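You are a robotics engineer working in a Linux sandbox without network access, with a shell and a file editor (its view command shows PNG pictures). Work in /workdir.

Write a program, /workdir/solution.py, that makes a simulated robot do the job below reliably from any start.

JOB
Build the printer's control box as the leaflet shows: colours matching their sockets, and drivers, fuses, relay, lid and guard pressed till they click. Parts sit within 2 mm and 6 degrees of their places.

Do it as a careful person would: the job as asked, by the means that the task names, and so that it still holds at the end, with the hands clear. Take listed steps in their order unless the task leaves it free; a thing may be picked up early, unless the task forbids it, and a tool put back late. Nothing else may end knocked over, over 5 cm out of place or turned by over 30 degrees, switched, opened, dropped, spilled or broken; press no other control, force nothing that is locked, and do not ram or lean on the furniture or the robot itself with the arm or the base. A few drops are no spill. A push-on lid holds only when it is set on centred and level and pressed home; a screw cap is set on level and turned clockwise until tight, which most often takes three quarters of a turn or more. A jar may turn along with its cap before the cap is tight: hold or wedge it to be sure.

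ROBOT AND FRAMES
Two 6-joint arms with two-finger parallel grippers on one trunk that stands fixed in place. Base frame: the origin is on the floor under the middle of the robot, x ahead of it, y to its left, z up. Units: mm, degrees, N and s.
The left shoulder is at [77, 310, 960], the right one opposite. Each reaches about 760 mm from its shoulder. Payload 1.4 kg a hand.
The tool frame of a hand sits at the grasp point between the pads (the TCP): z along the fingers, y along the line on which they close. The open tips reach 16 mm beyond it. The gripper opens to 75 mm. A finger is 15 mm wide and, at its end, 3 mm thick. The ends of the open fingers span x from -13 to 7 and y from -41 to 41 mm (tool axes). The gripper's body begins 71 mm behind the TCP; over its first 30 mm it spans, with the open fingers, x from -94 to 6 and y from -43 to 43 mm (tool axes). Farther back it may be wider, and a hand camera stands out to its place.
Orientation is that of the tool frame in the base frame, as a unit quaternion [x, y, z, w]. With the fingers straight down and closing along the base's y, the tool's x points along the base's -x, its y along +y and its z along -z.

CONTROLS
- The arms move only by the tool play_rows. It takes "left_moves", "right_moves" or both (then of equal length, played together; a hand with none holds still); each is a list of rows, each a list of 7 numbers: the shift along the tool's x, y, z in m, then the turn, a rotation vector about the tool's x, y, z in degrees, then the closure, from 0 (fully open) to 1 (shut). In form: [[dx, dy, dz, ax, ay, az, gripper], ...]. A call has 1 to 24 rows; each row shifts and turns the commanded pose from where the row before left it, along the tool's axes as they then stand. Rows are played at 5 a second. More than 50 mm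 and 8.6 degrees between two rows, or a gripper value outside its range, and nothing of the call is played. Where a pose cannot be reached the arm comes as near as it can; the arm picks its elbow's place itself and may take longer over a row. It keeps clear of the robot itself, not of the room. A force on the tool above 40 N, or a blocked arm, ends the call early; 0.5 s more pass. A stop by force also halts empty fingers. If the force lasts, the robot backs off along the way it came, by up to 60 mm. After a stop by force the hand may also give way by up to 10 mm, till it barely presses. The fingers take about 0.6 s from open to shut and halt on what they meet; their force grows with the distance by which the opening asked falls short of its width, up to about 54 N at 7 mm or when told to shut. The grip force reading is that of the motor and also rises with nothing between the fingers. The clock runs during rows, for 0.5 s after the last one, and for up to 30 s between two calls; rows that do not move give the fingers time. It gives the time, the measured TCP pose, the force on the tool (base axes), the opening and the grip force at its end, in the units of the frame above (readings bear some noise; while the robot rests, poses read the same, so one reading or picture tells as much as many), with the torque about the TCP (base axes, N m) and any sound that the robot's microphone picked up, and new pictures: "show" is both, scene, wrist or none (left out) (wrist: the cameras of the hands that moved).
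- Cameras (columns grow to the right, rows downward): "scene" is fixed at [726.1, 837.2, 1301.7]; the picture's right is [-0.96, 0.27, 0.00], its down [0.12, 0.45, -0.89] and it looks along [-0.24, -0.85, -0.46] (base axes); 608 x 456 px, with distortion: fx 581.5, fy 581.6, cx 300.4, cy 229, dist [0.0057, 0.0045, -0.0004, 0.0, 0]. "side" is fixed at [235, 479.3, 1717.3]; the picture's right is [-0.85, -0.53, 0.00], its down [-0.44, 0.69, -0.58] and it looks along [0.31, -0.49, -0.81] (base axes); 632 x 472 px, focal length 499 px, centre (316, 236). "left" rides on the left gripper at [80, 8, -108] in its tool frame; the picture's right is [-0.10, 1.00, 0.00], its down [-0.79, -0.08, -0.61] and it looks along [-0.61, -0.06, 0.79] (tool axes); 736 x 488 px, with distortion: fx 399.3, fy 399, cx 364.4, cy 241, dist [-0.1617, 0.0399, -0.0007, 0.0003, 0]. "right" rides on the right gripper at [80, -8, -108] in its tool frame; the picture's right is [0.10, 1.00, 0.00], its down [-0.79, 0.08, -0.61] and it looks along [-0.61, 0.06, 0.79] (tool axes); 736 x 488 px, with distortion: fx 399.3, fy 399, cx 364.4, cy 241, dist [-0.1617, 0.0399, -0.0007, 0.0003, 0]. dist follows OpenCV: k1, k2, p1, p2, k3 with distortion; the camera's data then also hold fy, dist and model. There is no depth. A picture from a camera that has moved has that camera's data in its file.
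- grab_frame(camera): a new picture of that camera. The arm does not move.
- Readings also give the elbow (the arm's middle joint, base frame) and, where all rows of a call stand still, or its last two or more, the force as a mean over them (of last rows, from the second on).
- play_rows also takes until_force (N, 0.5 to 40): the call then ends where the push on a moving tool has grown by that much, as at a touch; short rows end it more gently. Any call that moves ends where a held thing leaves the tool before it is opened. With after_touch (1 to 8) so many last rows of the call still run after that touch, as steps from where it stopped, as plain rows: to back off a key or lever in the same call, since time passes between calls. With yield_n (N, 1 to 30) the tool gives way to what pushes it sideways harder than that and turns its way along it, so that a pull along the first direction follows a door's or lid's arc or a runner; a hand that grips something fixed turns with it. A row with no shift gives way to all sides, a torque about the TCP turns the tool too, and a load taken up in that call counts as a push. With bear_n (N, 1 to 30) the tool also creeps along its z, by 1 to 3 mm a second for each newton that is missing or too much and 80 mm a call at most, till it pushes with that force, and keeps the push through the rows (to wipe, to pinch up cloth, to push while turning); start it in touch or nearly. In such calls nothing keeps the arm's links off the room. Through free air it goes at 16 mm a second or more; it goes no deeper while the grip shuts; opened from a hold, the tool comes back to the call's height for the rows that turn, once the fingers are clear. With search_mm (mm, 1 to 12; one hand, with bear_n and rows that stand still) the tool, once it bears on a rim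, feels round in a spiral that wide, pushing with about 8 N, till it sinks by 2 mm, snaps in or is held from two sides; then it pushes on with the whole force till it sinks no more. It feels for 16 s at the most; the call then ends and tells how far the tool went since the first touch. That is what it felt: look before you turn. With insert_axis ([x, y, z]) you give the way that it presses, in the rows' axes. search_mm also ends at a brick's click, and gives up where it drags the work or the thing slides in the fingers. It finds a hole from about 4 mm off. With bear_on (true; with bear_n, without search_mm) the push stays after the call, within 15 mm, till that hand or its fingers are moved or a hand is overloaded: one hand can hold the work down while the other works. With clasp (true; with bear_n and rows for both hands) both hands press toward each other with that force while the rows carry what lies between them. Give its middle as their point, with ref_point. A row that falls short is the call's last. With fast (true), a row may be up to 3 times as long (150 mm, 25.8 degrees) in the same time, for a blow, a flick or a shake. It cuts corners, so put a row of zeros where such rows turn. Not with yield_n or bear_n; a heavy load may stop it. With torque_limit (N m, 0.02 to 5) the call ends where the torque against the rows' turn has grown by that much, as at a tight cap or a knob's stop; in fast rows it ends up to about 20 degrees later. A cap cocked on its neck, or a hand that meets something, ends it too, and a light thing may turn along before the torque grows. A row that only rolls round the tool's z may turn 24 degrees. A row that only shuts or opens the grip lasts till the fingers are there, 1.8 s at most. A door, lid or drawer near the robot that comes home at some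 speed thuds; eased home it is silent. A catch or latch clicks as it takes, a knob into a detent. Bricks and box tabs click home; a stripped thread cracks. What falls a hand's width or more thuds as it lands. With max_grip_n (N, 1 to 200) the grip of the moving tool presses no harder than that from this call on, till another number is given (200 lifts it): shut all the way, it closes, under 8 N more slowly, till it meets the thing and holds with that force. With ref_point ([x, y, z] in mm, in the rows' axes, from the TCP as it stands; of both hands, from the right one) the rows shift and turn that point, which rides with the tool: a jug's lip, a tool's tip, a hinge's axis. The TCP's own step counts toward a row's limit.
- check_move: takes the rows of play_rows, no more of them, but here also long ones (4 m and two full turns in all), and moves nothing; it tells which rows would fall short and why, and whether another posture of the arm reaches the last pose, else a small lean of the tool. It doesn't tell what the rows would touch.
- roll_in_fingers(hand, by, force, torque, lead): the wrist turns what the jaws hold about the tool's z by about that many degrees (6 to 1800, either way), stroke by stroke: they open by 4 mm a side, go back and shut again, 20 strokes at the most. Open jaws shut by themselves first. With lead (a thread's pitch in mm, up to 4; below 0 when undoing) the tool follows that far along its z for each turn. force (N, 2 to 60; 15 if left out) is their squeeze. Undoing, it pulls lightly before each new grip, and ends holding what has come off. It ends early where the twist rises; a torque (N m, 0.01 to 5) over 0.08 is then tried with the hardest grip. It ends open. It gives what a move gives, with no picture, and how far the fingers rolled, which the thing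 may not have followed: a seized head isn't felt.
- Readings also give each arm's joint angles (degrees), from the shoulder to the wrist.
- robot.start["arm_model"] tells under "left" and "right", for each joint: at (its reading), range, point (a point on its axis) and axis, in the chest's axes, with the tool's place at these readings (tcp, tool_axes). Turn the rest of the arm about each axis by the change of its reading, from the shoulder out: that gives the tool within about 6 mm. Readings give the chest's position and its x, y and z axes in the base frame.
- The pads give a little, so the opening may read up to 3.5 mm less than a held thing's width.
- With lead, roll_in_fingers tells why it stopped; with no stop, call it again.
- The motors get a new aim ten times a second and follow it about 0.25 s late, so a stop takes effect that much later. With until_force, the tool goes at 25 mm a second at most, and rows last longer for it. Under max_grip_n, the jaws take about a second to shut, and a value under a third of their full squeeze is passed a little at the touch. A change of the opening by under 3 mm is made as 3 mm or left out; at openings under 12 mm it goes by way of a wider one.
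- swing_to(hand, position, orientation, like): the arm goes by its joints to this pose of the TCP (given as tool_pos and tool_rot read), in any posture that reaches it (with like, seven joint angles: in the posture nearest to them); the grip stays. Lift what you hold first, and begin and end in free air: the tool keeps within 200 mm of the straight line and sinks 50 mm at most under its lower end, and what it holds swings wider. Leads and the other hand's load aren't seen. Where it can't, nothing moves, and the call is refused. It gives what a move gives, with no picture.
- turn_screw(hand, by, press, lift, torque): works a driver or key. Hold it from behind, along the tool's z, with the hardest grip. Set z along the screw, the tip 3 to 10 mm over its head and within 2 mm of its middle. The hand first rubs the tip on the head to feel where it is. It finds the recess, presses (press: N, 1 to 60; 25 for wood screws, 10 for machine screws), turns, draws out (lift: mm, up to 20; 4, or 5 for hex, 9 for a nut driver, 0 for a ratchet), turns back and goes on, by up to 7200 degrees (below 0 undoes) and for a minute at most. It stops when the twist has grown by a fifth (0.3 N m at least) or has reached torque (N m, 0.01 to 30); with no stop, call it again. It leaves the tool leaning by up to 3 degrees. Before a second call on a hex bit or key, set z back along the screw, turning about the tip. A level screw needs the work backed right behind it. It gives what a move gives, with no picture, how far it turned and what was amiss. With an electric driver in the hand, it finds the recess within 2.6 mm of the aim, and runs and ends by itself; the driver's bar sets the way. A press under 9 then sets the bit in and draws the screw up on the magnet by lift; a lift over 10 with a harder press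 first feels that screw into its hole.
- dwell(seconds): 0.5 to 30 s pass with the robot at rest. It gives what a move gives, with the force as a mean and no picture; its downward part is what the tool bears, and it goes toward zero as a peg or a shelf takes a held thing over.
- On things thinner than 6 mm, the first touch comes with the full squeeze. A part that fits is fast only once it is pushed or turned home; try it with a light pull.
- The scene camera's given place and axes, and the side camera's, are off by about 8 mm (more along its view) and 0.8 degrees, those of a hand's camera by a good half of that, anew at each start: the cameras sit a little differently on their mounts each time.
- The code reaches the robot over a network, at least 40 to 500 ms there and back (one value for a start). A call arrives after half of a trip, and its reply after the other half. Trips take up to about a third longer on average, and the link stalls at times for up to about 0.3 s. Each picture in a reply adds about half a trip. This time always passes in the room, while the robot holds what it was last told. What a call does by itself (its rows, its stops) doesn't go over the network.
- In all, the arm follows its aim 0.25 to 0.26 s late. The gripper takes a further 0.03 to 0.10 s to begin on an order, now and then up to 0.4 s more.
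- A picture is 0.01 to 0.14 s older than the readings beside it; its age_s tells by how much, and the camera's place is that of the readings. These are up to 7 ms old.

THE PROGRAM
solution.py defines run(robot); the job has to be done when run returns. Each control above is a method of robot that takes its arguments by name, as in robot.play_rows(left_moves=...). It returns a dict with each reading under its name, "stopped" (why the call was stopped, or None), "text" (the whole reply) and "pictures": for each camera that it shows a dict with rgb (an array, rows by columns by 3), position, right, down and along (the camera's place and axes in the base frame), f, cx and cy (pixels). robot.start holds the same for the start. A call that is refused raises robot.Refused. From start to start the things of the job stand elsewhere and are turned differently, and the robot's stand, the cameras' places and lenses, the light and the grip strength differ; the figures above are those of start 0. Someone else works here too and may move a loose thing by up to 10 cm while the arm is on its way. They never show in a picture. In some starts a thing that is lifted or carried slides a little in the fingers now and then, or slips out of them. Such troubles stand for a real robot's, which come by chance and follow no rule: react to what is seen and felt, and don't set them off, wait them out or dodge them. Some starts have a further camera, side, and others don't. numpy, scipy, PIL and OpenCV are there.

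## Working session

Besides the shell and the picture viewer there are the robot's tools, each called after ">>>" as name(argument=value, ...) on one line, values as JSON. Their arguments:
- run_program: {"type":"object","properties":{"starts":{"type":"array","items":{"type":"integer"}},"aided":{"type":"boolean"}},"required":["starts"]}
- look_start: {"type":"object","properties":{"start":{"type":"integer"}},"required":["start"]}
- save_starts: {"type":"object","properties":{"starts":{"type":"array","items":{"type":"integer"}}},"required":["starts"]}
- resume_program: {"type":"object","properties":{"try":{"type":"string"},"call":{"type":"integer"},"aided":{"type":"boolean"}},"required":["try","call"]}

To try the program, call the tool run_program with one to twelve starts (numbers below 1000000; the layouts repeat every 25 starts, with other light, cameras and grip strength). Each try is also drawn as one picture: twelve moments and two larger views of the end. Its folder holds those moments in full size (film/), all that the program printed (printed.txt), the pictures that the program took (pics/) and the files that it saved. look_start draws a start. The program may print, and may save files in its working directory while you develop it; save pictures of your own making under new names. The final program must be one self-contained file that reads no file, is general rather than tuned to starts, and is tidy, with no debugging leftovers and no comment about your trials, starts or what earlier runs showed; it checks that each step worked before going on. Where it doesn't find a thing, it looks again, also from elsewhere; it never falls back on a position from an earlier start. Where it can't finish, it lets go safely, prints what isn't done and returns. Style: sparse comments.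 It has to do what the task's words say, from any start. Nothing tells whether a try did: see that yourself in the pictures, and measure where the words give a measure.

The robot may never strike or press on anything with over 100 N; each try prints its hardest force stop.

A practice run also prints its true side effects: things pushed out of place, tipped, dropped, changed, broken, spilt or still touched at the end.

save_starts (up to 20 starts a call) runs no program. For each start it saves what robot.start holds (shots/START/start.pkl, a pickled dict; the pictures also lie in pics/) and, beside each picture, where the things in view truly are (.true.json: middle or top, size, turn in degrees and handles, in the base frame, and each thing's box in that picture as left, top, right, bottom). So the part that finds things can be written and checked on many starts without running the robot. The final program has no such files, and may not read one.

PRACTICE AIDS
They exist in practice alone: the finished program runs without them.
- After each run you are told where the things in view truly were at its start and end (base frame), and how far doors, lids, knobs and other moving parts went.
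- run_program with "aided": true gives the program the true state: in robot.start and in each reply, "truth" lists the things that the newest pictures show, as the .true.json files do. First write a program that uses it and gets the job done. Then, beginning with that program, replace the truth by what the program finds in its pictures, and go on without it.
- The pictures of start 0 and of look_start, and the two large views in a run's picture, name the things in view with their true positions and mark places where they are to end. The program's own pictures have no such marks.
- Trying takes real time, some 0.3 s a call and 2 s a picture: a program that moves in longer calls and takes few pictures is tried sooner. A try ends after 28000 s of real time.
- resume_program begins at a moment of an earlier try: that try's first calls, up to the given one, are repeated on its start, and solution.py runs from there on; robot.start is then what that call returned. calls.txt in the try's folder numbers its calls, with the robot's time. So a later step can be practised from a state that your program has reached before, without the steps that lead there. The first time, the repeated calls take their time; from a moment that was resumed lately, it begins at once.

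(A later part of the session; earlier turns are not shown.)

```bash
cd /workdir && cat src/e_arm.py src/f_find.py
```

```text
# ---------------------------------------------------------------- moving a soft arm

class Trouble(Exception):
    pass


class Arm:
    """q holds the joint angles as read and cmd as commanded; goals are true poses of the tool."""
    STIFFNESS = np.radians([80, 80, 80, 14, 10, 10])

    def __init__(self, robot, name):
        self.robot, self.name, self.kin = robot, name, Kinematics(robot.start, name)
        self.world = self.slot = self.seen_at = self.last = None
        self.lash, self.closure, self.q, self.clicked = 0., 0., self.kin.q0, False
        self.drag = np.zeros((2, 6))
        self.shapes = {}
        self.read(robot.start, False)
        self.view = View(robot.start['pictures'][name])
        self.mount = inv(self.kin.tool(self.q)) @ self.view.given
        self.cmd = self.q

    def shape(self):
        opening = round(self.width * 2) / 2
        if opening not in self.shapes:
            self.shapes[opening] = hand_model(opening)
        return self.shapes[opening]

    def read(self, reply, pictures=True):
        picture = reply.get('pictures', {}).get(self.name) if pictures else None
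        self.view = View(picture) if picture else None
        key = self.name + '_'
        if self.view:
            T = self.view.given @ inv(self.mount)
        else:
            T = pose(reply[key + 'tool_pos'], Rotation.from_quat(reply[key + 'tool_rot']).as_matrix())
        q = self.kin.joints(T)
        if np.isnan(q).any():
            q = np.delete(reply[key + 'joint angles'], 2)
        self.lash, self.q = np.clip(self.lash + (q[0] - self.q[0]) / .2, -1, 1), q
        self.width = reply[key + 'grip_width']
        self.force = np.array(reply.get(key + 'mean force', reply[key + 'ft_force']), float)
        self.clicked |= any(line.startswith('heard') and ('snap' in line or 'click' in line)
                            for line in reply['text'].split('\n'))

    def sync(self, q=None):
        """Make the commanded pose known again by giving it outright."""
        q = self.q if q is None else q
        T = self.kin.tool(q)
        reply = self.robot.swing_to(hand=self.name, position=T[:3, 3].tolist(), like=np.insert(q, 2, 0).tolist(),
                                    orientation=Rotation.from_matrix(T[:3, :3]).as_quat().tolist())
        self.cmd = q
        self.read(reply)

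    def play(self, commands, still=0, show=False, closure=None, **options):
        """Command these joint angles, one set a row."""
        self.closure = self.closure if closure is None else closure
        path = [self.cmd]
        for q in commands:
            if np.isnan(q).any():
                raise Trouble('a pose is out of reach')
            step = inv(self.kin.tool(path[-1])) @ self.kin.tool(q)
            count = int(max(np.linalg.norm(step[:3, 3]) / 45, angle(step) / 7.8)) + 1
            path += list(np.linspace(path[-1], q, count + 1)[1:])
        path = np.array(path + [path[-1]] * still)
        T = self.kin.tool(path)
        steps = untwist(inv(T[:-1]) @ T[1:]) * np.repeat([.001, 180 / np.pi], 3)
        rows = np.c_[np.where(np.abs(steps) < 1e-9, 0, steps), np.full(len(steps), self.closure)].tolist()
        for i in range(0, len(rows), 24):
            last = dict(show='wrist') if show and i + 24 >= len(rows) else {}
            reply = self.robot.play_rows(**{self.name + '_moves': rows[i:i + 24]}, **options, **last)
            self.read(reply)
            if reply['stopped'] or 'out of reach' in reply['text']:
                self.sync()
                raise Trouble('the %s arm was stopped: %s' % (self.name, reply['stopped'] or 'out of reach'))
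        self.cmd = path[-1]

    def look(self, *things, also=()):
        """Track these things in a fresh picture; those in also only serve as landmarks."""
        if self.view is None:
            self.play([], 1, show=True)
        self.last, self.view = self.view, None
        self.world.age(self)
        for thing in also:
            self.world.track(self, self.last, thing, False)
        return [self.world.track(self, self.last, thing) for thing in things]

    def tool(self):
        return self.world.where(self)

    def solve(self, T):
        """The joint readings at which the tool is truly at T."""
        true = q = self.kin.joints(T)
        for _ in range(2):
            q = true - self.world.error(self, q)
        return q

    def friction(self, q, way):
        """How far the command has to lead each joint to keep it moving that way."""
        w = xf(self.kin.tool(q), self.kin.wrist) - self.kin.base
        band = np.array([.27, .5 + .0026 * np.hypot(w[0], w[1]), .95, .9, .9, .9])
        return way * (band + np.where(way > 0, *self.drag))

    def follow(self, qs, show=False, still=3, closure=None, **options):
        """Lead the joints along these readings against their friction, then let them rest."""
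        qs = np.array([self.q, *qs])
        ahead = np.arange(len(qs) - 1)
        commands = []
        for i in ahead:
            rest = qs[min(i + 5, len(qs) - 1)] - qs[max(min(i, len(qs) - 6), 0)]
            commands.append(qs[i + 1] + self.friction(qs[i + 1], np.sign(rest) * (np.abs(rest) > .12)))
        self.play(commands + [commands[-1]] * still + [qs[-1]], 1, show, closure, **options)

    def line(self, A, B):
        return self.solve(between(A, B, np.linspace(0, 1, 16)))

    def glide(self, qs, speed=28, **options):
        """Pass through these readings at about speed mm a row, easing in and out."""
        qs = np.vstack([self.q, qs])
        if np.isnan(qs).any():
            raise Trouble('a pose is out of reach')
        T = self.kin.tool(qs)
        steps = untwist(inv(T[:-1]) @ T[1:]).reshape(-1, 2, 3)
        ends = np.cumsum([0, *(np.linalg.norm(steps, axis=2) * [1, 260]).max(1) + 1e-6])
        left, marks = 0., []
        while left < ends[-1] - .2 or not marks:
            marks.insert(0, ends[-1] - left)
            left += min(speed, 1 + .9 * left, 6 + .5 * (ends[-1] - left))
        self.follow(np.array([np.interp(marks, ends, q) for q in qs.T]).T, **options)

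    def move(self, goal, **options):
        self.glide(self.line(self.tool(), goal), **options)

    def rise(self, height, **options):
        self.move(raised(self.tool(), height), speed=8, **options)

    def nudge(self, dq, show=False):
        """Pulse the joints on by dq and learn their friction from how far they got."""
        q, way = self.q, np.sign(dq)
        rows = 2 if np.abs(dq).max() < .6 else 4
        self.play([q + dq + self.friction(q, way)] * rows + [q + dq], 1, show)
        short = np.clip((dq - (self.q - q)) * way, -.4, .4)
        stuck = np.abs(self.q - q) < .03
        for side, moved in enumerate((way > 0, way < 0)):
            self.drag[side] += moved * np.where(stuck, np.maximum(.6 * short, .1), .5 * short)
        self.drag = np.clip(self.drag, -.6, .8)

    def creep(self, goal, point, mm, degrees, rise=0., tries=14):
        """Bring a point of the tool within mm (x, y, height) of its place at goal, or rise mm above it.

        With a rise, it aims so that lowering the shoulder alone sets the point on its place. x and y are
        along and across the fingers' plane.
        """
        self.drag *= .6
        for attempt in range(tries + 1):
            T = self.tool()
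            level = np.c_[np.cross(goal[:3, 1], UP), goal[:3, 1], UP].T
            A = np.kron(np.eye(2), level @ T[:3, :3]) @ adjoint(pose(-point))
            J = A @ self.kin.jacobian(self.q + self.world.error(self, self.q))
            miss = np.r_[level @ (xf(goal, point) - xf(T, point)), level @ rotvec(goal[:3, :3] @ T[:3, :3].T)]
            W = np.eye(6)
            if rise:
                W[:2, 2] = -J[:2, 1] / J[2, 1]
            miss = W @ miss + rise * np.eye(6)[2]
            scale = 1 / np.r_[mm, np.radians(degrees)] / (1 + max(0, attempt - 6) * .12)
            J, miss = scale[:, None] * (W @ J), scale * miss
            if np.abs(miss).max() < 1 or attempt == tries:
                return np.abs(miss).max() < 1
            best = np.inf, None
            for chosen in itertools.product((0, 1), repeat=6):
                K = J * chosen
                noise = (K * K).sum(0)
                dq = np.linalg.solve(K.T @ K + np.diag(.03 * noise + .01), K.T @ miss)
                cost = ((miss - K @ dq) ** 2).sum() + noise @ (.06 ** 2 + .03 * dq ** 2)
                if any(chosen) and cost < best[0]:
                    best = cost, dq
            self.nudge(np.clip(best[1], -2.5, 2.5))

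    def grip(self, opening, force=None, show=False):
        options = {} if force is None else dict(max_grip_n=force)
        self.play([], 5 if force else 3, show, 1 - opening / 75, **options)

    def sink(self, mm):
        """Lower the hand by the shoulder alone."""
        dq = np.eye(6)[1] * mm / -(self.tool()[2, :3] @ self.kin.jacobian(self.q)[:3, 1])
        self.play([self.q + self.friction(self.q, np.sign(dq)) + dq * share for share in (.3, .6, 1, 1)], 2)

    def press(self, force, point):
        """Lead the joints so that a point of the tool pushes straight down with this force."""
        J = self.tool()[:3, :3] @ (adjoint(pose(-point)) @ self.kin.jacobian(self.q))[:3]
        way = np.sign(np.linalg.lstsq(self.kin.jacobian(self.q), np.r_[-self.tool()[2, :3], 0, 0, 0], rcond=None)[0])
        lead = -J[2] * force * (180 / np.pi / 1000) / self.STIFFNESS
        goal = self.q + lead + .7 * self.friction(self.q, way * [0, 1, 1, 1, 0, 0])
        self.play([(self.cmd + goal) / 2, goal], 3)

    def relax(self, **options):
        self.play([(self.cmd + self.q) / 2, self.q], 2, **options)
# ---------------------------------------------------------------- finding things

def resting_turns(model):
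    """Rotations at which a thing lies still: on its feet and, if it is small, on any broad face of its hull."""
    if model.half.max() > 15:
        return [np.eye(3)]
    planes = np.unique(ConvexHull(model.corners).equations.round(3), axis=0)
    heights = planes[:, :3] @ model.centre + planes[:, 3]
    feet = model.centre - planes[:, :3] * heights[:, None]
    steady = (feet @ planes[:, :3].T + planes[:, 3] < .02).all(1)
    return [Rotation.align_vectors(-UP, n)[0].as_matrix() for n in planes[steady, :3]]


def apart(thing, A, B):
    """The angle between two poses of a thing, given its symmetry."""
    return min(angle(inv(A) @ B @ flat(0, 0, 0, k * 360 / thing.turns)) for k in range(thing.turns))


def agreement(view, model, T, others):
    """From 0 to 1, how well the model's strong colours cover those in the picture."""
    seen, colour, who = model.surface(view, T, others, 40)
    shares = []
    for hue in {BLUE, RED, YELLOW, GREEN, ORANGE} & {solid[1] for solid in model.solids}:
        a, b = likeness(seen, hue)[who > -2], (colour == hue).all(1)[who > -2]
        shares.append((np.minimum(a, b).sum() + 3) / (np.maximum(a, b).sum() + 3))
    return np.mean(shares) if shares else 1.


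class Finder:
    AREA = np.stack(np.mgrid[200:720, -720:680], -1).astype(np.float32)

    def __init__(self, world, trays):
        self.world, self.trays = world, trays

    def floor(self, point):
        """The height of the table or tray under a point."""
        on = any((np.abs(xf(inv(self.world.where(t)), point)[:2]) < t.model.half[:2]).all()
                 for t in self.trays if t.T is not None)
        return TRAY if on else TABLE

    def lay(self, model, point, R):
        """The pose of a model that rests at this turn with its middle over the point."""
        low = ((model.corners - model.centre) @ R[2]).min()
        return pose(np.r_[point[:2], self.floor(point) - low] - R @ model.centre, R)

    def settle(self, thing, T, mm=3, degrees=3):
        """Expect a thing near T, tipped onto its nearest face."""
        normal = max((R[2] for R in resting_turns(thing.model)), key=lambda n: n @ T[2, :3])
        R = Rotation.align_vectors(UP, T[:3, :3] @ normal)[0].as_matrix() @ T[:3, :3]
        unsure = 3 if any(t.T is None for t in self.trays) else .4
        level = 2 if thing.model.half.max() < 15 else .3
        self.world.put(thing, self.lay(thing.model, xf(T, thing.model.centre), R), (mm, mm, unsure), (level, level, degrees))

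    def unhidden(self, arm, view):
        """Which pixels show neither a hand nor a known thing."""
        mask = view.valid.astype(np.uint8)
        for model, T in self.world.screens(arm):
            for corners, _, _ in model.solids:
                P = xf(T, corners)
                if P[:, 2].min() > 10:
                    cv2.fillConvexPoly(mask, cv2.convexHull(np.int32(view.pixel(P))), 0)
        return cv2.erode(mask, np.ones((9, 9), np.uint8))

    def from_above(self, arm, view, z, step=1):
        """The picture laid out on a level plane: its points, their colours and which of them show."""
        points = np.insert(self.AREA[::step, ::step], 2, z, 2)
        P = xf(inv(self.world.locate(arm)[0]), points)
        uv = np.float32(view.pixel(P))
        shown = cv2.remap(self.unhidden(arm, view), uv[..., 0], uv[..., 1], cv2.INTER_NEAREST) > 0
        return points, view.colours(uv), shown & (P[..., 2] > 20)

    def find_tray(self, arm, view, tray):
        """Look for a rectangle of the tray's size that is less yellow than the table."""
        points, colours, shown = self.from_above(arm, view.even, TABLE + 6, 2)
        tint = cv2.GaussianBlur(colours[..., 2], (0, 0), 1.5)
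        slope = np.stack(np.gradient(tint))
        size = np.linalg.norm(slope, axis=0)
        slope *= shown * size / (size ** 2 + 4) * (size < 25)
        for other in self.trays:
            if other.T is not None:
                slope *= (np.abs(xf(inv(self.world.where(other)), points)[..., :2]) > other.model.half[:2] + 15).any(-1)
        best = 0, None
        for yaw in np.arange(0, 180, 2.5):
            box = np.zeros((220, 220), np.float32)
            cv2.fillConvexPoly(box, np.int32(rect(0, 0, 165, 100) @ spin(2, yaw)[1::-1, :2].T + 110.5), 1)
            score = sum(cv2.filter2D(s, -1, k, borderType=cv2.BORDER_CONSTANT) for s, k in zip(slope, np.gradient(box)))
            if score.max() / 530 > best[0]:
                best = score.max() / 530, flat(*points.reshape(-1, 3)[score.argmax(), :2], TABLE, yaw)
        self.tray_score = best[0]
        if best[0] > .45:
            self.world.put(tray, best[1], (8, 8, .3), (.2, .2, 2))
            if self.world.track(arm, view, tray, False):
                return True
            tray.T = None
        return False

    def spots(self, arm, view, thing):
        """Points at which the picture may show the thing, the likeliest first."""
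        return self.blobs(arm, view, thing) if thing.colour else self.patterns(arm, view, thing.model)

    def blobs(self, arm, view, thing):
        mask = (likeness(view.soft, thing.colour) > .5) * self.unhidden(arm, view)
        mask = cv2.morphologyEx(mask, cv2.MORPH_CLOSE, np.ones((5, 5), np.uint8))
        stats, centres = (a[1:] for a in cv2.connectedComponentsWithStats(mask)[2:])
        C, half, rays = self.world.locate(arm)[0], thing.model.half, view.ray(centres)
        ranges = (C[2, 3] - TRAY - half[2]) / np.maximum(-rays @ C[2, :3], .05)
        points = xf(C, rays * ranges[:, None])
        share = stats[:, 4] * (ranges / view.f) ** 2 * rays[:, 2] ** 3 / (4 * np.sort(half)[1:].prod())
        ok = (share > .12) & (share < 1.7) & (points[:, :2] > self.AREA[0, 0]).all(1) & (points[:, :2] < self.AREA[-1, -1]).all(1)
        return list(points[ok][np.argsort(np.abs(np.log(share[ok] / .7)))])

    def patterns(self, arm, view, model):
        points, colours, shown = self.from_above(arm, view, TRAY - 1 + 2 * model.half[2])
        light, score = np.sqrt(np.maximum(colours.mean(2), 0)), -1
        rays = unit(np.insert(np.stack(np.mgrid[-24:25, -24:25], -1).reshape(-1, 2), 2, -2000, 1))
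        for yaw in range(0, 90, 15):
            pattern = model.hits(flat(0, 0, -2000 - 2 * model.half[2], yaw), rays, ())[3].mean(1).reshape(49, 49)
            pattern = cv2.GaussianBlur(np.sqrt(pattern, dtype=np.float32), (0, 0), 1)
            score = np.maximum(score, cv2.matchTemplate(light, pattern, cv2.TM_CCOEFF_NORMED))
        score = np.pad(score, 24) * shown
        peaks = (score == cv2.dilate(score, np.ones((41, 41), np.uint8))) & (score > .55)
        self.peaks = np.sort(score[peaks])[::-1]
        return list(points[peaks][np.argsort(-score[peaks])][:3] - UP * model.half[2])

    def identify(self, arm, view, thing, point):
        """Put a thing at the resting pose that best explains the picture about a point.

        Returns by how much that pose leads other turns of it, or None if none fits.
        """
        world, model = self.world, thing.model
        C, others = world.locate(arm)[0], world.screens(arm, thing)
        radius = view.f * np.linalg.norm(model.half) / np.linalg.norm(point - C[:3, 3])
        blur = 1 + int(radius / 50)
        turns = []
        for R, yaw in itertools.product(resting_turns(model), np.arange(0, 360, 15 if radius < 40 else 10 if model.half[0] < 30 else 5)):
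            if all(apart(thing, pose(R=spin(2, yaw) @ R), T) > 2 for T in turns[-400:] if thing.turns > 1):
                turns.append(pose(R=spin(2, yaw) @ R))
        tries = [sweep(view, model, inv(C) @ self.lay(model, point, T[:3, :3]), int(radius / 2) + 8, others, blur) for T in turns]
        fits = []
        for k in sorted(range(len(tries)), key=lambda k: -tries[k][0])[:12]:
            self.settle(thing, pose(xf(C @ tries[k][1], model.centre) - turns[k][:3, :3] @ model.centre, turns[k][:3, :3]), 15, 10)
            T, _, S = world.relative(arm, thing)
            fit = Fit(view, model, tries[k][1], T, np.linalg.inv(S), others, (5 * blur, 3 * blur, 4, 2.5, 1.5))
            if fit.seen:
                fit.colours, fit.start = agreement(view, model, fit.T, others), thing.T
                fit.merit = (fit.score - .3) * fit.seen + 60 * fit.colours - .5 * fit.surprise
                fits.append(fit)
        thing.T = None
        best = self.best = max(fits, key=lambda f: f.merit, default=None)
        if best is None or best.score < thing.least + .05 or best.colours < .5 or best.seen < 2.5 * model.half.max():
            return None
        self.settle(thing, best.start, 15, 10)
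        world.learn(arm, thing, best)
        return best.merit - max((f.merit for f in fits if apart(thing, f.T, best.T) > 30), default=0)
```

```bash
cd /workdir && cat src/g_job.py
```

```text
# ---------------------------------------------------------------- the job

HAND, SPREADS = hand_points()
SQUARE = (0, 90, 180, 270)
TIP = np.array([0., 0, 16])
GIVE = .12  # mm that an arm sinks by its readings, but not in truth, for a newton


class Missing(Trouble):
    def __init__(self, thing, arm):
        super().__init__('the %s is not where it was' % thing.name)
        self.thing, self.arm = thing, arm


class Slipped(Trouble):
    def __init__(self, thing, arm, held):
        super().__init__('the %s has slipped' % thing.name)
        self.thing, self.arm, self.held = thing, arm, held


def hold(point, yaw, tilt):
    R = aim(yaw, tilt)
    return pose(np.asarray(point, float) - R @ PINCH, R)


def tilt_of(T):
    return np.degrees(np.arctan2(-T[..., 2, 0], -T[..., 2, 2]))


def outline(model):
    """Points all round a model's lower side."""
    ring = model.corners[ConvexHull(model.corners[:, :2]).vertices]
    P = np.vstack([np.linspace(a, b, 2 + int(np.linalg.norm(b - a) / 8)) for a, b in zip(ring, np.roll(ring, 1, 0))])
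    return np.vstack([P * [1, 1, 0], P * [.5, .5, 0], model.corners])


class Plan:
    """An arm, its tool's pose in the part's frame, the width that it grips and where the part goes."""

    def __init__(self, arm, grasp, width, place):
        self.arm, self.grasp, self.width, self.place = arm, grasp, width, place
        self.opening = min(75, width + 17)


class Job:
    def __init__(self, robot):
        self.robot = robot
        self.left, self.right = self.arms = [Arm(robot, 'left'), Arm(robot, 'right')]
        walls = [((x, s * 46.5, 16), yaw, 3, abs(x) / 5) for x in (-32, -16, 0, 16, 32) for s in (1, -1) for yaw in (0, 180)]
        walls += [((s * 60.4, y, 16), yaw, 3, 3 + abs(y) / 5) for y in (-17, 0, 20) for s in (1, -1) for yaw in (90, 270)]
        self.case = Thing('case', case_model(), BLUE, 1, walls, .52)
        self.board = Thing('board', board_model(), GREEN, 1, [((2, -9, 17), yaw, 20 if yaw % 180 else 13, 0 if yaw % 180 else 8)
                                                             for yaw in SQUARE], .45)
        self.board.goes_on(self.case, flat(0, -.1, 11.85), 6.5, False)
        model, grips = driver_model(), [((0, 0, 17), yaw, 12 if yaw % 180 else 13, 0 if yaw % 180 else 25) for yaw in SQUARE]
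        self.drivers = [Thing('driver %d' % (k + 1), model, BLUE, 1, grips, .52).goes_on(self.board, flat(x, y, 3.1), 7.2)
                        for k, (x, y) in enumerate(DRIVER_SOCKETS)]
        # The last socket lies outside the pegs: a push there tips the board till its corner meets the floor.
        self.drivers[-1].lean = twist(np.radians([0, 0, 0, -8.2, 2.7, 0]))
        grips = [((0, 0, 15.5), yaw, 6.3 if yaw % 180 else 19, 0 if yaw % 180 else 25) for yaw in SQUARE]
        self.fuses = [Thing(name, fuse_model(colour), colour, 2, grips, .52).goes_on(self.board, flat(x, y, 2.5), 7.7)
                      for (name, (x, y)), colour in zip(FUSE_SOCKETS.items(), (RED, YELLOW))]
        grips = [(spin(2, yaw) @ [x, 0, 18], yaw, 15.2 if yaw % 180 else 19, abs(x) * 2 + (0 if yaw % 180 else 6))
                 for yaw in SQUARE for x in (0, 3, -3)]
        self.relay = Thing('relay', relay_model(), BLUE, 2, grips).goes_on(self.board, flat(*RELAY_SOCKET, 2.6), 7.6)
        self.lid = Thing('lid', lid_model(), ORANGE, 2, [((0, 0, 36), yaw, 52, 0) for yaw in SQUARE])
        self.lid.goes_on(self.case, flat(0, 0, 17), 5).span = 42
        self.fan = Thing('fan', fan_model(), None, 4, [((0, 0, z), yaw, 40, 4 * z) for yaw in SQUARE for z in (7.3, 8.8)], .45)
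        self.fan.goes_on(self.lid, flat(0, 0, 38.9), 16.5, False)
        self.guard = Thing('guard', guard_model(), None, 4, [((0, 0, z), yaw, 40, 4 * z) for yaw in SQUARE for z in (7, 8.5)], .55)
        self.guard.goes_on(self.lid, flat(0, 0, 48.9), 6.5)
        self.trays = [Thing('tray', tray_model(), SLATE, 2) for _ in range(2)]
        self.todo = [self.board, *self.drivers, *self.fuses, self.relay, self.lid, self.fan, self.guard]
        self.world = World(self.arms, [self.case, *self.todo, *self.trays])
        self.finder = Finder(self.world, self.trays)
        self.parked = set()

    # -- getting about

    def terrain(self, without=()):
        return Terrain(self.world, self.trays, without)

    def load(self, arm):
        return next((t for t in self.world.things if t.parent is arm), None)

    def in_hand(self, part):
        return inv(part.parent.tool()) @ self.world.where(part)

    def park(self, arm):
        if arm not in self.parked:
            side = np.sign(arm.kin.base[1])
            self.cross(arm, hold((270, side * 400, 950), side * 20, 0))
            self.parked.add(arm)

    def travel(self, arm, goal, **options):
        self.park(self.right if arm is self.left else self.left)
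        self.parked.discard(arm)
        self.cross(arm, goal, **options)

    def cross(self, arm, goal, **options):
        """Go up, across at the lowest level that is clear, and down."""
        terrain, start, part = self.terrain(), arm.tool(), self.load(arm)
        points = np.vstack([HAND + SPREADS * arm.width, HAND + SPREADS * 75 * (1 - options.get('closure', arm.closure))]
                           + ([xf(self.in_hand(part), outline(part.model))] if part else []))
        for level in min(start[2, 3], goal[2, 3]) + np.arange(0, 200, 8):
            A, B = (raised(T, max(0, level - T[2, 3])) for T in (start, goal))
            qs = np.linspace(arm.solve(A), arm.solve(B), 50)
            if terrain.room(arm.kin.tool(qs + self.world.error(arm, qs)), points).min() > 15:
                break
        arm.glide(np.vstack([arm.line(start, A), qs, arm.line(B, goal)]), **options)

    def view_from(self, arm, point, height, turn=0):
        """A pose within reach from which the camera sees the point below the fingers, or None."""
        radial = np.degrees(np.arctan2(*(point - arm.kin.base)[1::-1]))
        for tilt, back in ((5, 0), (15, 0), (22, 20), (30, 40), (35, 80)):
            goal = hold(point + UP * height - spin(2, radial + turn)[:, 0] * back, radial + turn, tilt)
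            if arm.kin.slack(arm.solve(goal)) > 2:
                return goal
        return None

    # -- planning

    def strain(self, arm, T):
        """What it costs to work with the tool at these poses; infinite beyond the reach."""
        slack = arm.kin.slack(arm.solve(T))
        cost = np.abs(tilt_of(T) - 6) / 2 + np.maximum(14 - slack, 0) * 1.5
        return np.where((slack > 4) & (np.abs(T[..., 2, 1]) < .2) & (T[..., 2, 2] < -.5), cost, np.inf)

    def plan(self, part, places, costs=0, arms=None, start=None):
        """The cheapest way to take a part and bring it to one of these places, or None."""
        start = self.world.where(part) if start is None else start
        tilts = np.arange(-180, 180, 3)
        grasps = np.concatenate([hold(point, yaw, tilts) for point, yaw, _, _ in part.grips])
        widths, extra = np.repeat([g[2:] for g in part.grips], len(tilts), 0).T
        here, there, found = self.terrain(), self.terrain([part]), []
        for arm in arms or self.arms:
            cost = self.strain(arm, start @ grasps) + extra
            i = np.flatnonzero(np.isfinite(cost))
            room = np.min([here.room(start @ grasps[i], HAND + SPREADS * np.minimum(widths[i] + gap, 75)[:, None, None])
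                           for gap in (12, 17)], 0) if len(i) else np.zeros(0)
            cost[i] += 4 * np.maximum(2.5 - room, 0)
            i = i[room > .8]
            tools = places[None] @ grasps[i, None]
            level = (np.abs(tools[..., 2, 1]) < .06) & (tools[..., 2, 2] < -.5)
            g, p = np.nonzero(level)
            total = cost[i[g]] + np.broadcast_to(costs, len(places))[p] + self.strain(arm, tools[g, p])
            order = np.argsort(total)[:np.isfinite(total).sum()]
            for k in np.array_split(order, len(order) // 400 + 1):
                room = there.room(tools[g[k], p[k]], HAND + SPREADS * (widths[i[g[k]]] + 8)[:, None, None])
                k = k[room > 2]
                if len(k):
                    j = i[g[k[0]]]
                    found.append((total[k[0]], Plan(arm, grasps[j], widths[j], places[p[k[0]]])))
                    break
        return min(found, key=lambda f: f[0])[1] if found else None

    def seats(self, part):
        return self.world.where(part.base) @ part.seat @ flat(0, 0, 0, np.arange(part.turns) * 360 / part.turns) @ part.lean

    def least_tilt(self, arm, places, point, yaws):
        """For each place of the case, the least tilt at which the arm reaches a point of it."""
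        tilts = np.arange(0, 41, 2)
        tools = places[:, None, None] @ hold(point, np.array(yaws)[:, None], tilts)
        return np.where(arm.kin.slack(arm.solve(tools)) > 12, tilts, 60).min((1, 2))

    def awkwardness(self, places):
        """How badly the arms have to stretch or twist to fill the case at these places."""
        turn = np.abs(wrap(np.degrees(np.arctan2(places[:, 1, 0], places[:, 0, 0])) + 100))
        needs = [self.least_tilt(self.left, places, (x, 21, 32), [90]) for x in (-36, 36)]
        needs += [self.least_tilt(self.right, places, (*RELAY_SOCKET, 32), SQUARE) - 2,
                  self.least_tilt(self.right, places, (0, 0, 53), SQUARE) - 6]
        return np.max(needs, 0) + .2 * np.sum(needs, 0) + turn / 10 + np.maximum(turn - 40, 0)

    def case_places(self):
        """Places for the case on the bare table between the trays, as near the front as it goes."""
        terrain = self.terrain([self.case])
        middles = np.array([self.world.where(tray)[:3, 3] for tray in self.trays])
        rim = outline(self.case.model) * [1.13, 1.16, 0]
        places = []
        for yaw in np.arange(0, 360, 7.5):
            depth = (np.abs(spin(2, yaw)[0, :2]) * self.case.model.half[:2]).sum()
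            x, y = np.meshgrid(middles[:, 0].mean() - 105 + depth + np.arange(0, 130, 10),
                               np.arange(*np.sort(middles[:, 1]) + [200, -200], 6))
            T = pose(np.stack([x, y, 0 * x + TABLE], -1), spin(2, yaw))
            free = terrain.under(xf(T, rim)).max(-1) < TABLE + 1
            places += [row[ok][0] for row, ok in zip(T, free) if ok.any()]
        return np.reshape(places, (-1, 4, 4))

    def rests(self, part, arm):
        """Places to set a small part down, on its feet if possible, and their costs."""
        terrain = self.terrain([part])
        grid = np.mgrid[-130:131:20, -65:66:13, 4:5].reshape(3, -1).T
        spots = np.vstack([xf(self.world.where(tray), grid) for tray in self.trays])
        around = np.c_[np.vstack([disc(0, 0, r, 24) for r in (0, 10, 20, 29)]), np.zeros(96)]
        spots = spots[terrain.under(spots[:, None] + around).max(1) < TRAY + 1.5]
        stretch = np.abs(np.linalg.norm((spots - arm.kin.base)[:, :2], axis=1) - 340)
        chosen = []
        for k in np.argsort(stretch):
            if len(chosen) < 7 and all(np.linalg.norm(spots[k] - spots[j]) > 35 for j in chosen):
                chosen.append(k)
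        turns = [(spin(axis, lean), abs(lean) * 2.5) for axis in (0, 1) for lean in np.arange(-15, 16, 3)]
        turns += [(spin(axis, side + lean), 200 + abs(lean)) for axis in (0, 1) for side in (90, -90) for lean in (-21, 0, 21)]
        places, costs = [], []
        for k, (R, cost), yaw in itertools.product(chosen, turns, range(0, 360, 15)):
            R = spin(2, yaw) @ R
            P = (part.model.corners - part.model.centre) @ R.T
            places.append(pose(spots[k] - R @ part.model.centre - UP * P[:, 2].min(), R))
            feet_away = -R[:2, 2] @ unit((spots[k] - arm.kin.base)[:2])
            costs.append(cost + stretch[k] / 15 + (cost >= 200) * 100 * (1 - feet_away))
        return np.reshape(places, (-1, 4, 4)), np.array(costs)

    # -- handling

    def neighbours(self, arm, *but):
        eye = self.world.locate(arm)[0][:3, 3]
        return [t for t in (self.case, *self.todo) if t not in but and t.T is not None and t.parent is None
                and np.linalg.norm(self.world.where(t)[:3, 3] - eye) < 250]

    def take(self, part, plan):
        arm, world = plan.arm, self.world
        planned = world.where(part)
        for height in (65, 24, 3):
            goal = raised(world.where(part) @ plan.grasp, height) @ pose((0, 0, -.4 * height * (height > 3)))
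            if height == 65:
                self.travel(arm, goal, show=True, closure=0)
            else:
                arm.move(goal, speed=8 if height == 3 else 20, show=True, closure=1 - plan.opening / 75)
            if not arm.look(part, also=self.neighbours(arm, part))[0]:
                raise Missing(part, arm)
            moved = inv(planned) @ world.where(part)
            if height == 65 and (angle(moved) > 12 or np.linalg.norm(moved[:3, 3]) > 25):
                raise Trouble('the %s lies elsewhere' % part.name)
        arm.creep(world.where(part) @ plan.grasp, PINCH, (1, .7, .7), (1, 1.5, 1.5))
        arm.grip(0, 60 if part.clicks else 40)
        world.attach(part, arm)
        world.loosen(part, (.5, .5, .2), (1.2, 1.2, 1.5))
        if not -3.5 < arm.width - plan.width < 2.5:
            self.let_go(part, plan.opening)
            raise Missing(part, arm)
        arm.rise(22, show=True)
        self.check_hold(part, plan.width)

    def check_hold(self, part, width, *others):
        """Look at a held part and at others; tells whether those are seen."""
        arm = part.parent
        self.world.unsettle(part, .06)
        seen = arm.look(part, *others)
        if not seen[0] or arm.width < width - 3.5:
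            raise Slipped(part, arm, arm.width > max(width - 3.5, .8))
        return all(seen[1:])

    def let_go(self, part, opening, onto=None, height=40):
        arm = part.parent
        arm.grip(min(opening, 75))
        self.world.attach(part, onto)
        arm.rise(height, show=True)
        return arm

    def set_down(self, part, plan):
        """Put a held part on the table or a tray, and see where it comes to rest."""
        arm, world = plan.arm, self.world
        self.travel(arm, raised(plan.place, 18) @ inv(self.in_hand(part)), show=True)
        self.check_hold(part, plan.width)
        arm.move(raised(plan.place, 3) @ inv(self.in_hand(part)), speed=8)
        point = self.in_hand(part) @ [*part.model.centre, 1]
        arm.creep(raised(plan.place, 3) @ inv(self.in_hand(part)), point[:3], (2.5, 2.5, 1.2), (1.5, 1.5, 3))
        arm.sink(4)
        arm.relax()
        self.let_go(part, plan.opening)
        self.finder.settle(part, world.where(part))
        if not arm.look(part)[0]:
            raise Missing(part, arm)

    def gap(self, part, seat):
        """Where the part is, seen from its seat."""
        return inv(self.world.where(part.base) @ seat) @ self.world.where(part)

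    def line_up(self, part, plan, seat, offset):
        """Bring a held part just over its seat."""
        arm, world = plan.arm, self.world
        touch = part.depth + angle(part.lean) / 6

        def goal(height):
            place = world.where(part.base) @ seat @ pose((*offset, 0)) @ part.lean
            return raised(place, touch + height) @ inv(self.in_hand(part))

        def check():
            world.unsettle(part.base, .03)
            if not self.check_hold(part, plan.width, part.base):
                raise Missing(part.base, arm)

        if np.linalg.norm(self.gap(part, seat)[:3, 3]) > touch + 20:
            self.travel(arm, goal(30), show=True)
            check()
        arm.move(goal(8), speed=12, show=True)
        check()
        for _ in range(4):
            there = arm.creep(goal(0), self.in_hand(part)[:3, 3], (.35, .25, .8), (1, 1, .6 * min(1, 25 / part.model.half[0])), 2.5)
            before = self.gap(part, seat)
            check()
            if there and np.abs((before - self.gap(part, seat))[:2, 3]).max() < .35:
                break

    def push_home(self, part, seat):
        """Lower and press a part that is lined up. False if it only rests on the rim."""
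        arm, point = part.parent, self.in_hand(part)[:3, 3]
        arm.clicked = False
        arm.sink(self.gap(part, seat)[2, 3] - part.depth + 1)
        forces = (3, 7, 11, 15, 18, 21, 24, 27) if part.clicks else (1.5, 2.5, 3, 4, 4, 4, 5, 5)
        heights = []
        for force in forces:
            arm.press(force, point)
            heights.append(self.gap(part, seat)[2, 3] + GIVE * force)
            entered = heights[-1] < part.depth - 3.5 or heights[-1] < heights[0] - 1.2
            if arm.clicked if part.clicks else heights[-1] < 1 and force > 2:
                break
            if not entered and len(heights) == 5:
                break
        arm.relax()
        self.world.strain(arm, force / 2)
        self.world.unsettle(part, .3)
        self.world.unsettle(part.base, .3)
        return entered or arm.clicked

    def thumb(self, arm, part, seat, turn):
        """Press on top of a part with the fingertips."""
        world = self.world
        top = xf(world.where(part), (0, 0, max(P[:, 2].max() for P, _, _ in part.model.solids if np.ptp(P[:, 1]) > 9)))
        goal = pose(top - turn @ TIP, turn)
        arm.move(raised(goal, 6), speed=10, closure=1 - part.span / 75)
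        arm.creep(goal, TIP, (.8, .6, 1), (2, 2, 3), 3)
        arm.sink(4)
        for force in (4, 10, 16, 21, 25, 28) if part.clicks else (2, 4):
            arm.press(force, TIP)
            LOG('tip', xf(inv(world.where(part.base) @ seat) @ arm.tool(), TIP))
            if arm.clicked:
                break
        arm.relax()
        world.unsettle(part.base, .5)
        arm.rise(30, show=True, closure=0)

    def insert(self, part, plan):
        arm, world = plan.arm, self.world
        seats = part.seat @ flat(0, 0, 0, np.arange(part.turns) * 360 / part.turns)
        seat = min(seats, key=lambda S: angle(inv(world.where(part.base) @ S) @ plan.place))
        for offset in ((0, 0), (0, 0), (0, 1), (0, -1), (.7, 0), (-.7, 0), (0, 2), (0, -2)):
            self.line_up(part, plan, seat, offset)
            if self.push_home(part, seat):
                break
            arm.rise(6)
        else:
            raise Trouble('the %s does not go in' % part.name)
        turn = arm.tool()[:3, :3]
        self.let_go(part, plan.width + 8, part.base)
        for attempt in range(3):
            world.put(part, raised(seat, 0 if arm.clicked else 2), *((.3, .5) if arm.clicked else ((.7, .7, 2), (4, 4, 1))), part.base)
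            arm.look(part.base, part)
            LOG('gap', err(np.eye(4), self.gap(part, seat)))
            if arm.clicked or not part.clicks:
                return
            self.thumb(arm, part, seat, turn)

    def fetch(self, part):
        """Take a part in a grip with which it can be seated; stand it up first where it lies."""
        for _ in range(4):
            plan = self.plan(part, self.seats(part))
            if plan:
                self.take(part, plan)
                return plan
            arm = self.right if self.world.where(part)[1, 3] < self.world.where(self.case)[1, 3] else self.left
            plan = self.plan(part, *self.rests(part, arm), [arm])
            if plan is None:
                break
            self.take(part, plan)
            self.set_down(part, plan)
        raise Trouble('there is no way to bring the %s to its place' % part.name)

    def place_case(self):
        for _ in range(4):
            places = self.case_places()
            costs = self.awkwardness(places)
            now = self.awkwardness(self.world.where(self.case)[None])[0]
            if now < costs.min() + 8:
                return
            plan = self.plan(self.case, places[costs < now], 4 * costs[costs < now])
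            if plan is None:
                raise Trouble('there is no way to move the case')
            self.take(self.case, plan)
            self.set_down(self.case, plan)
```

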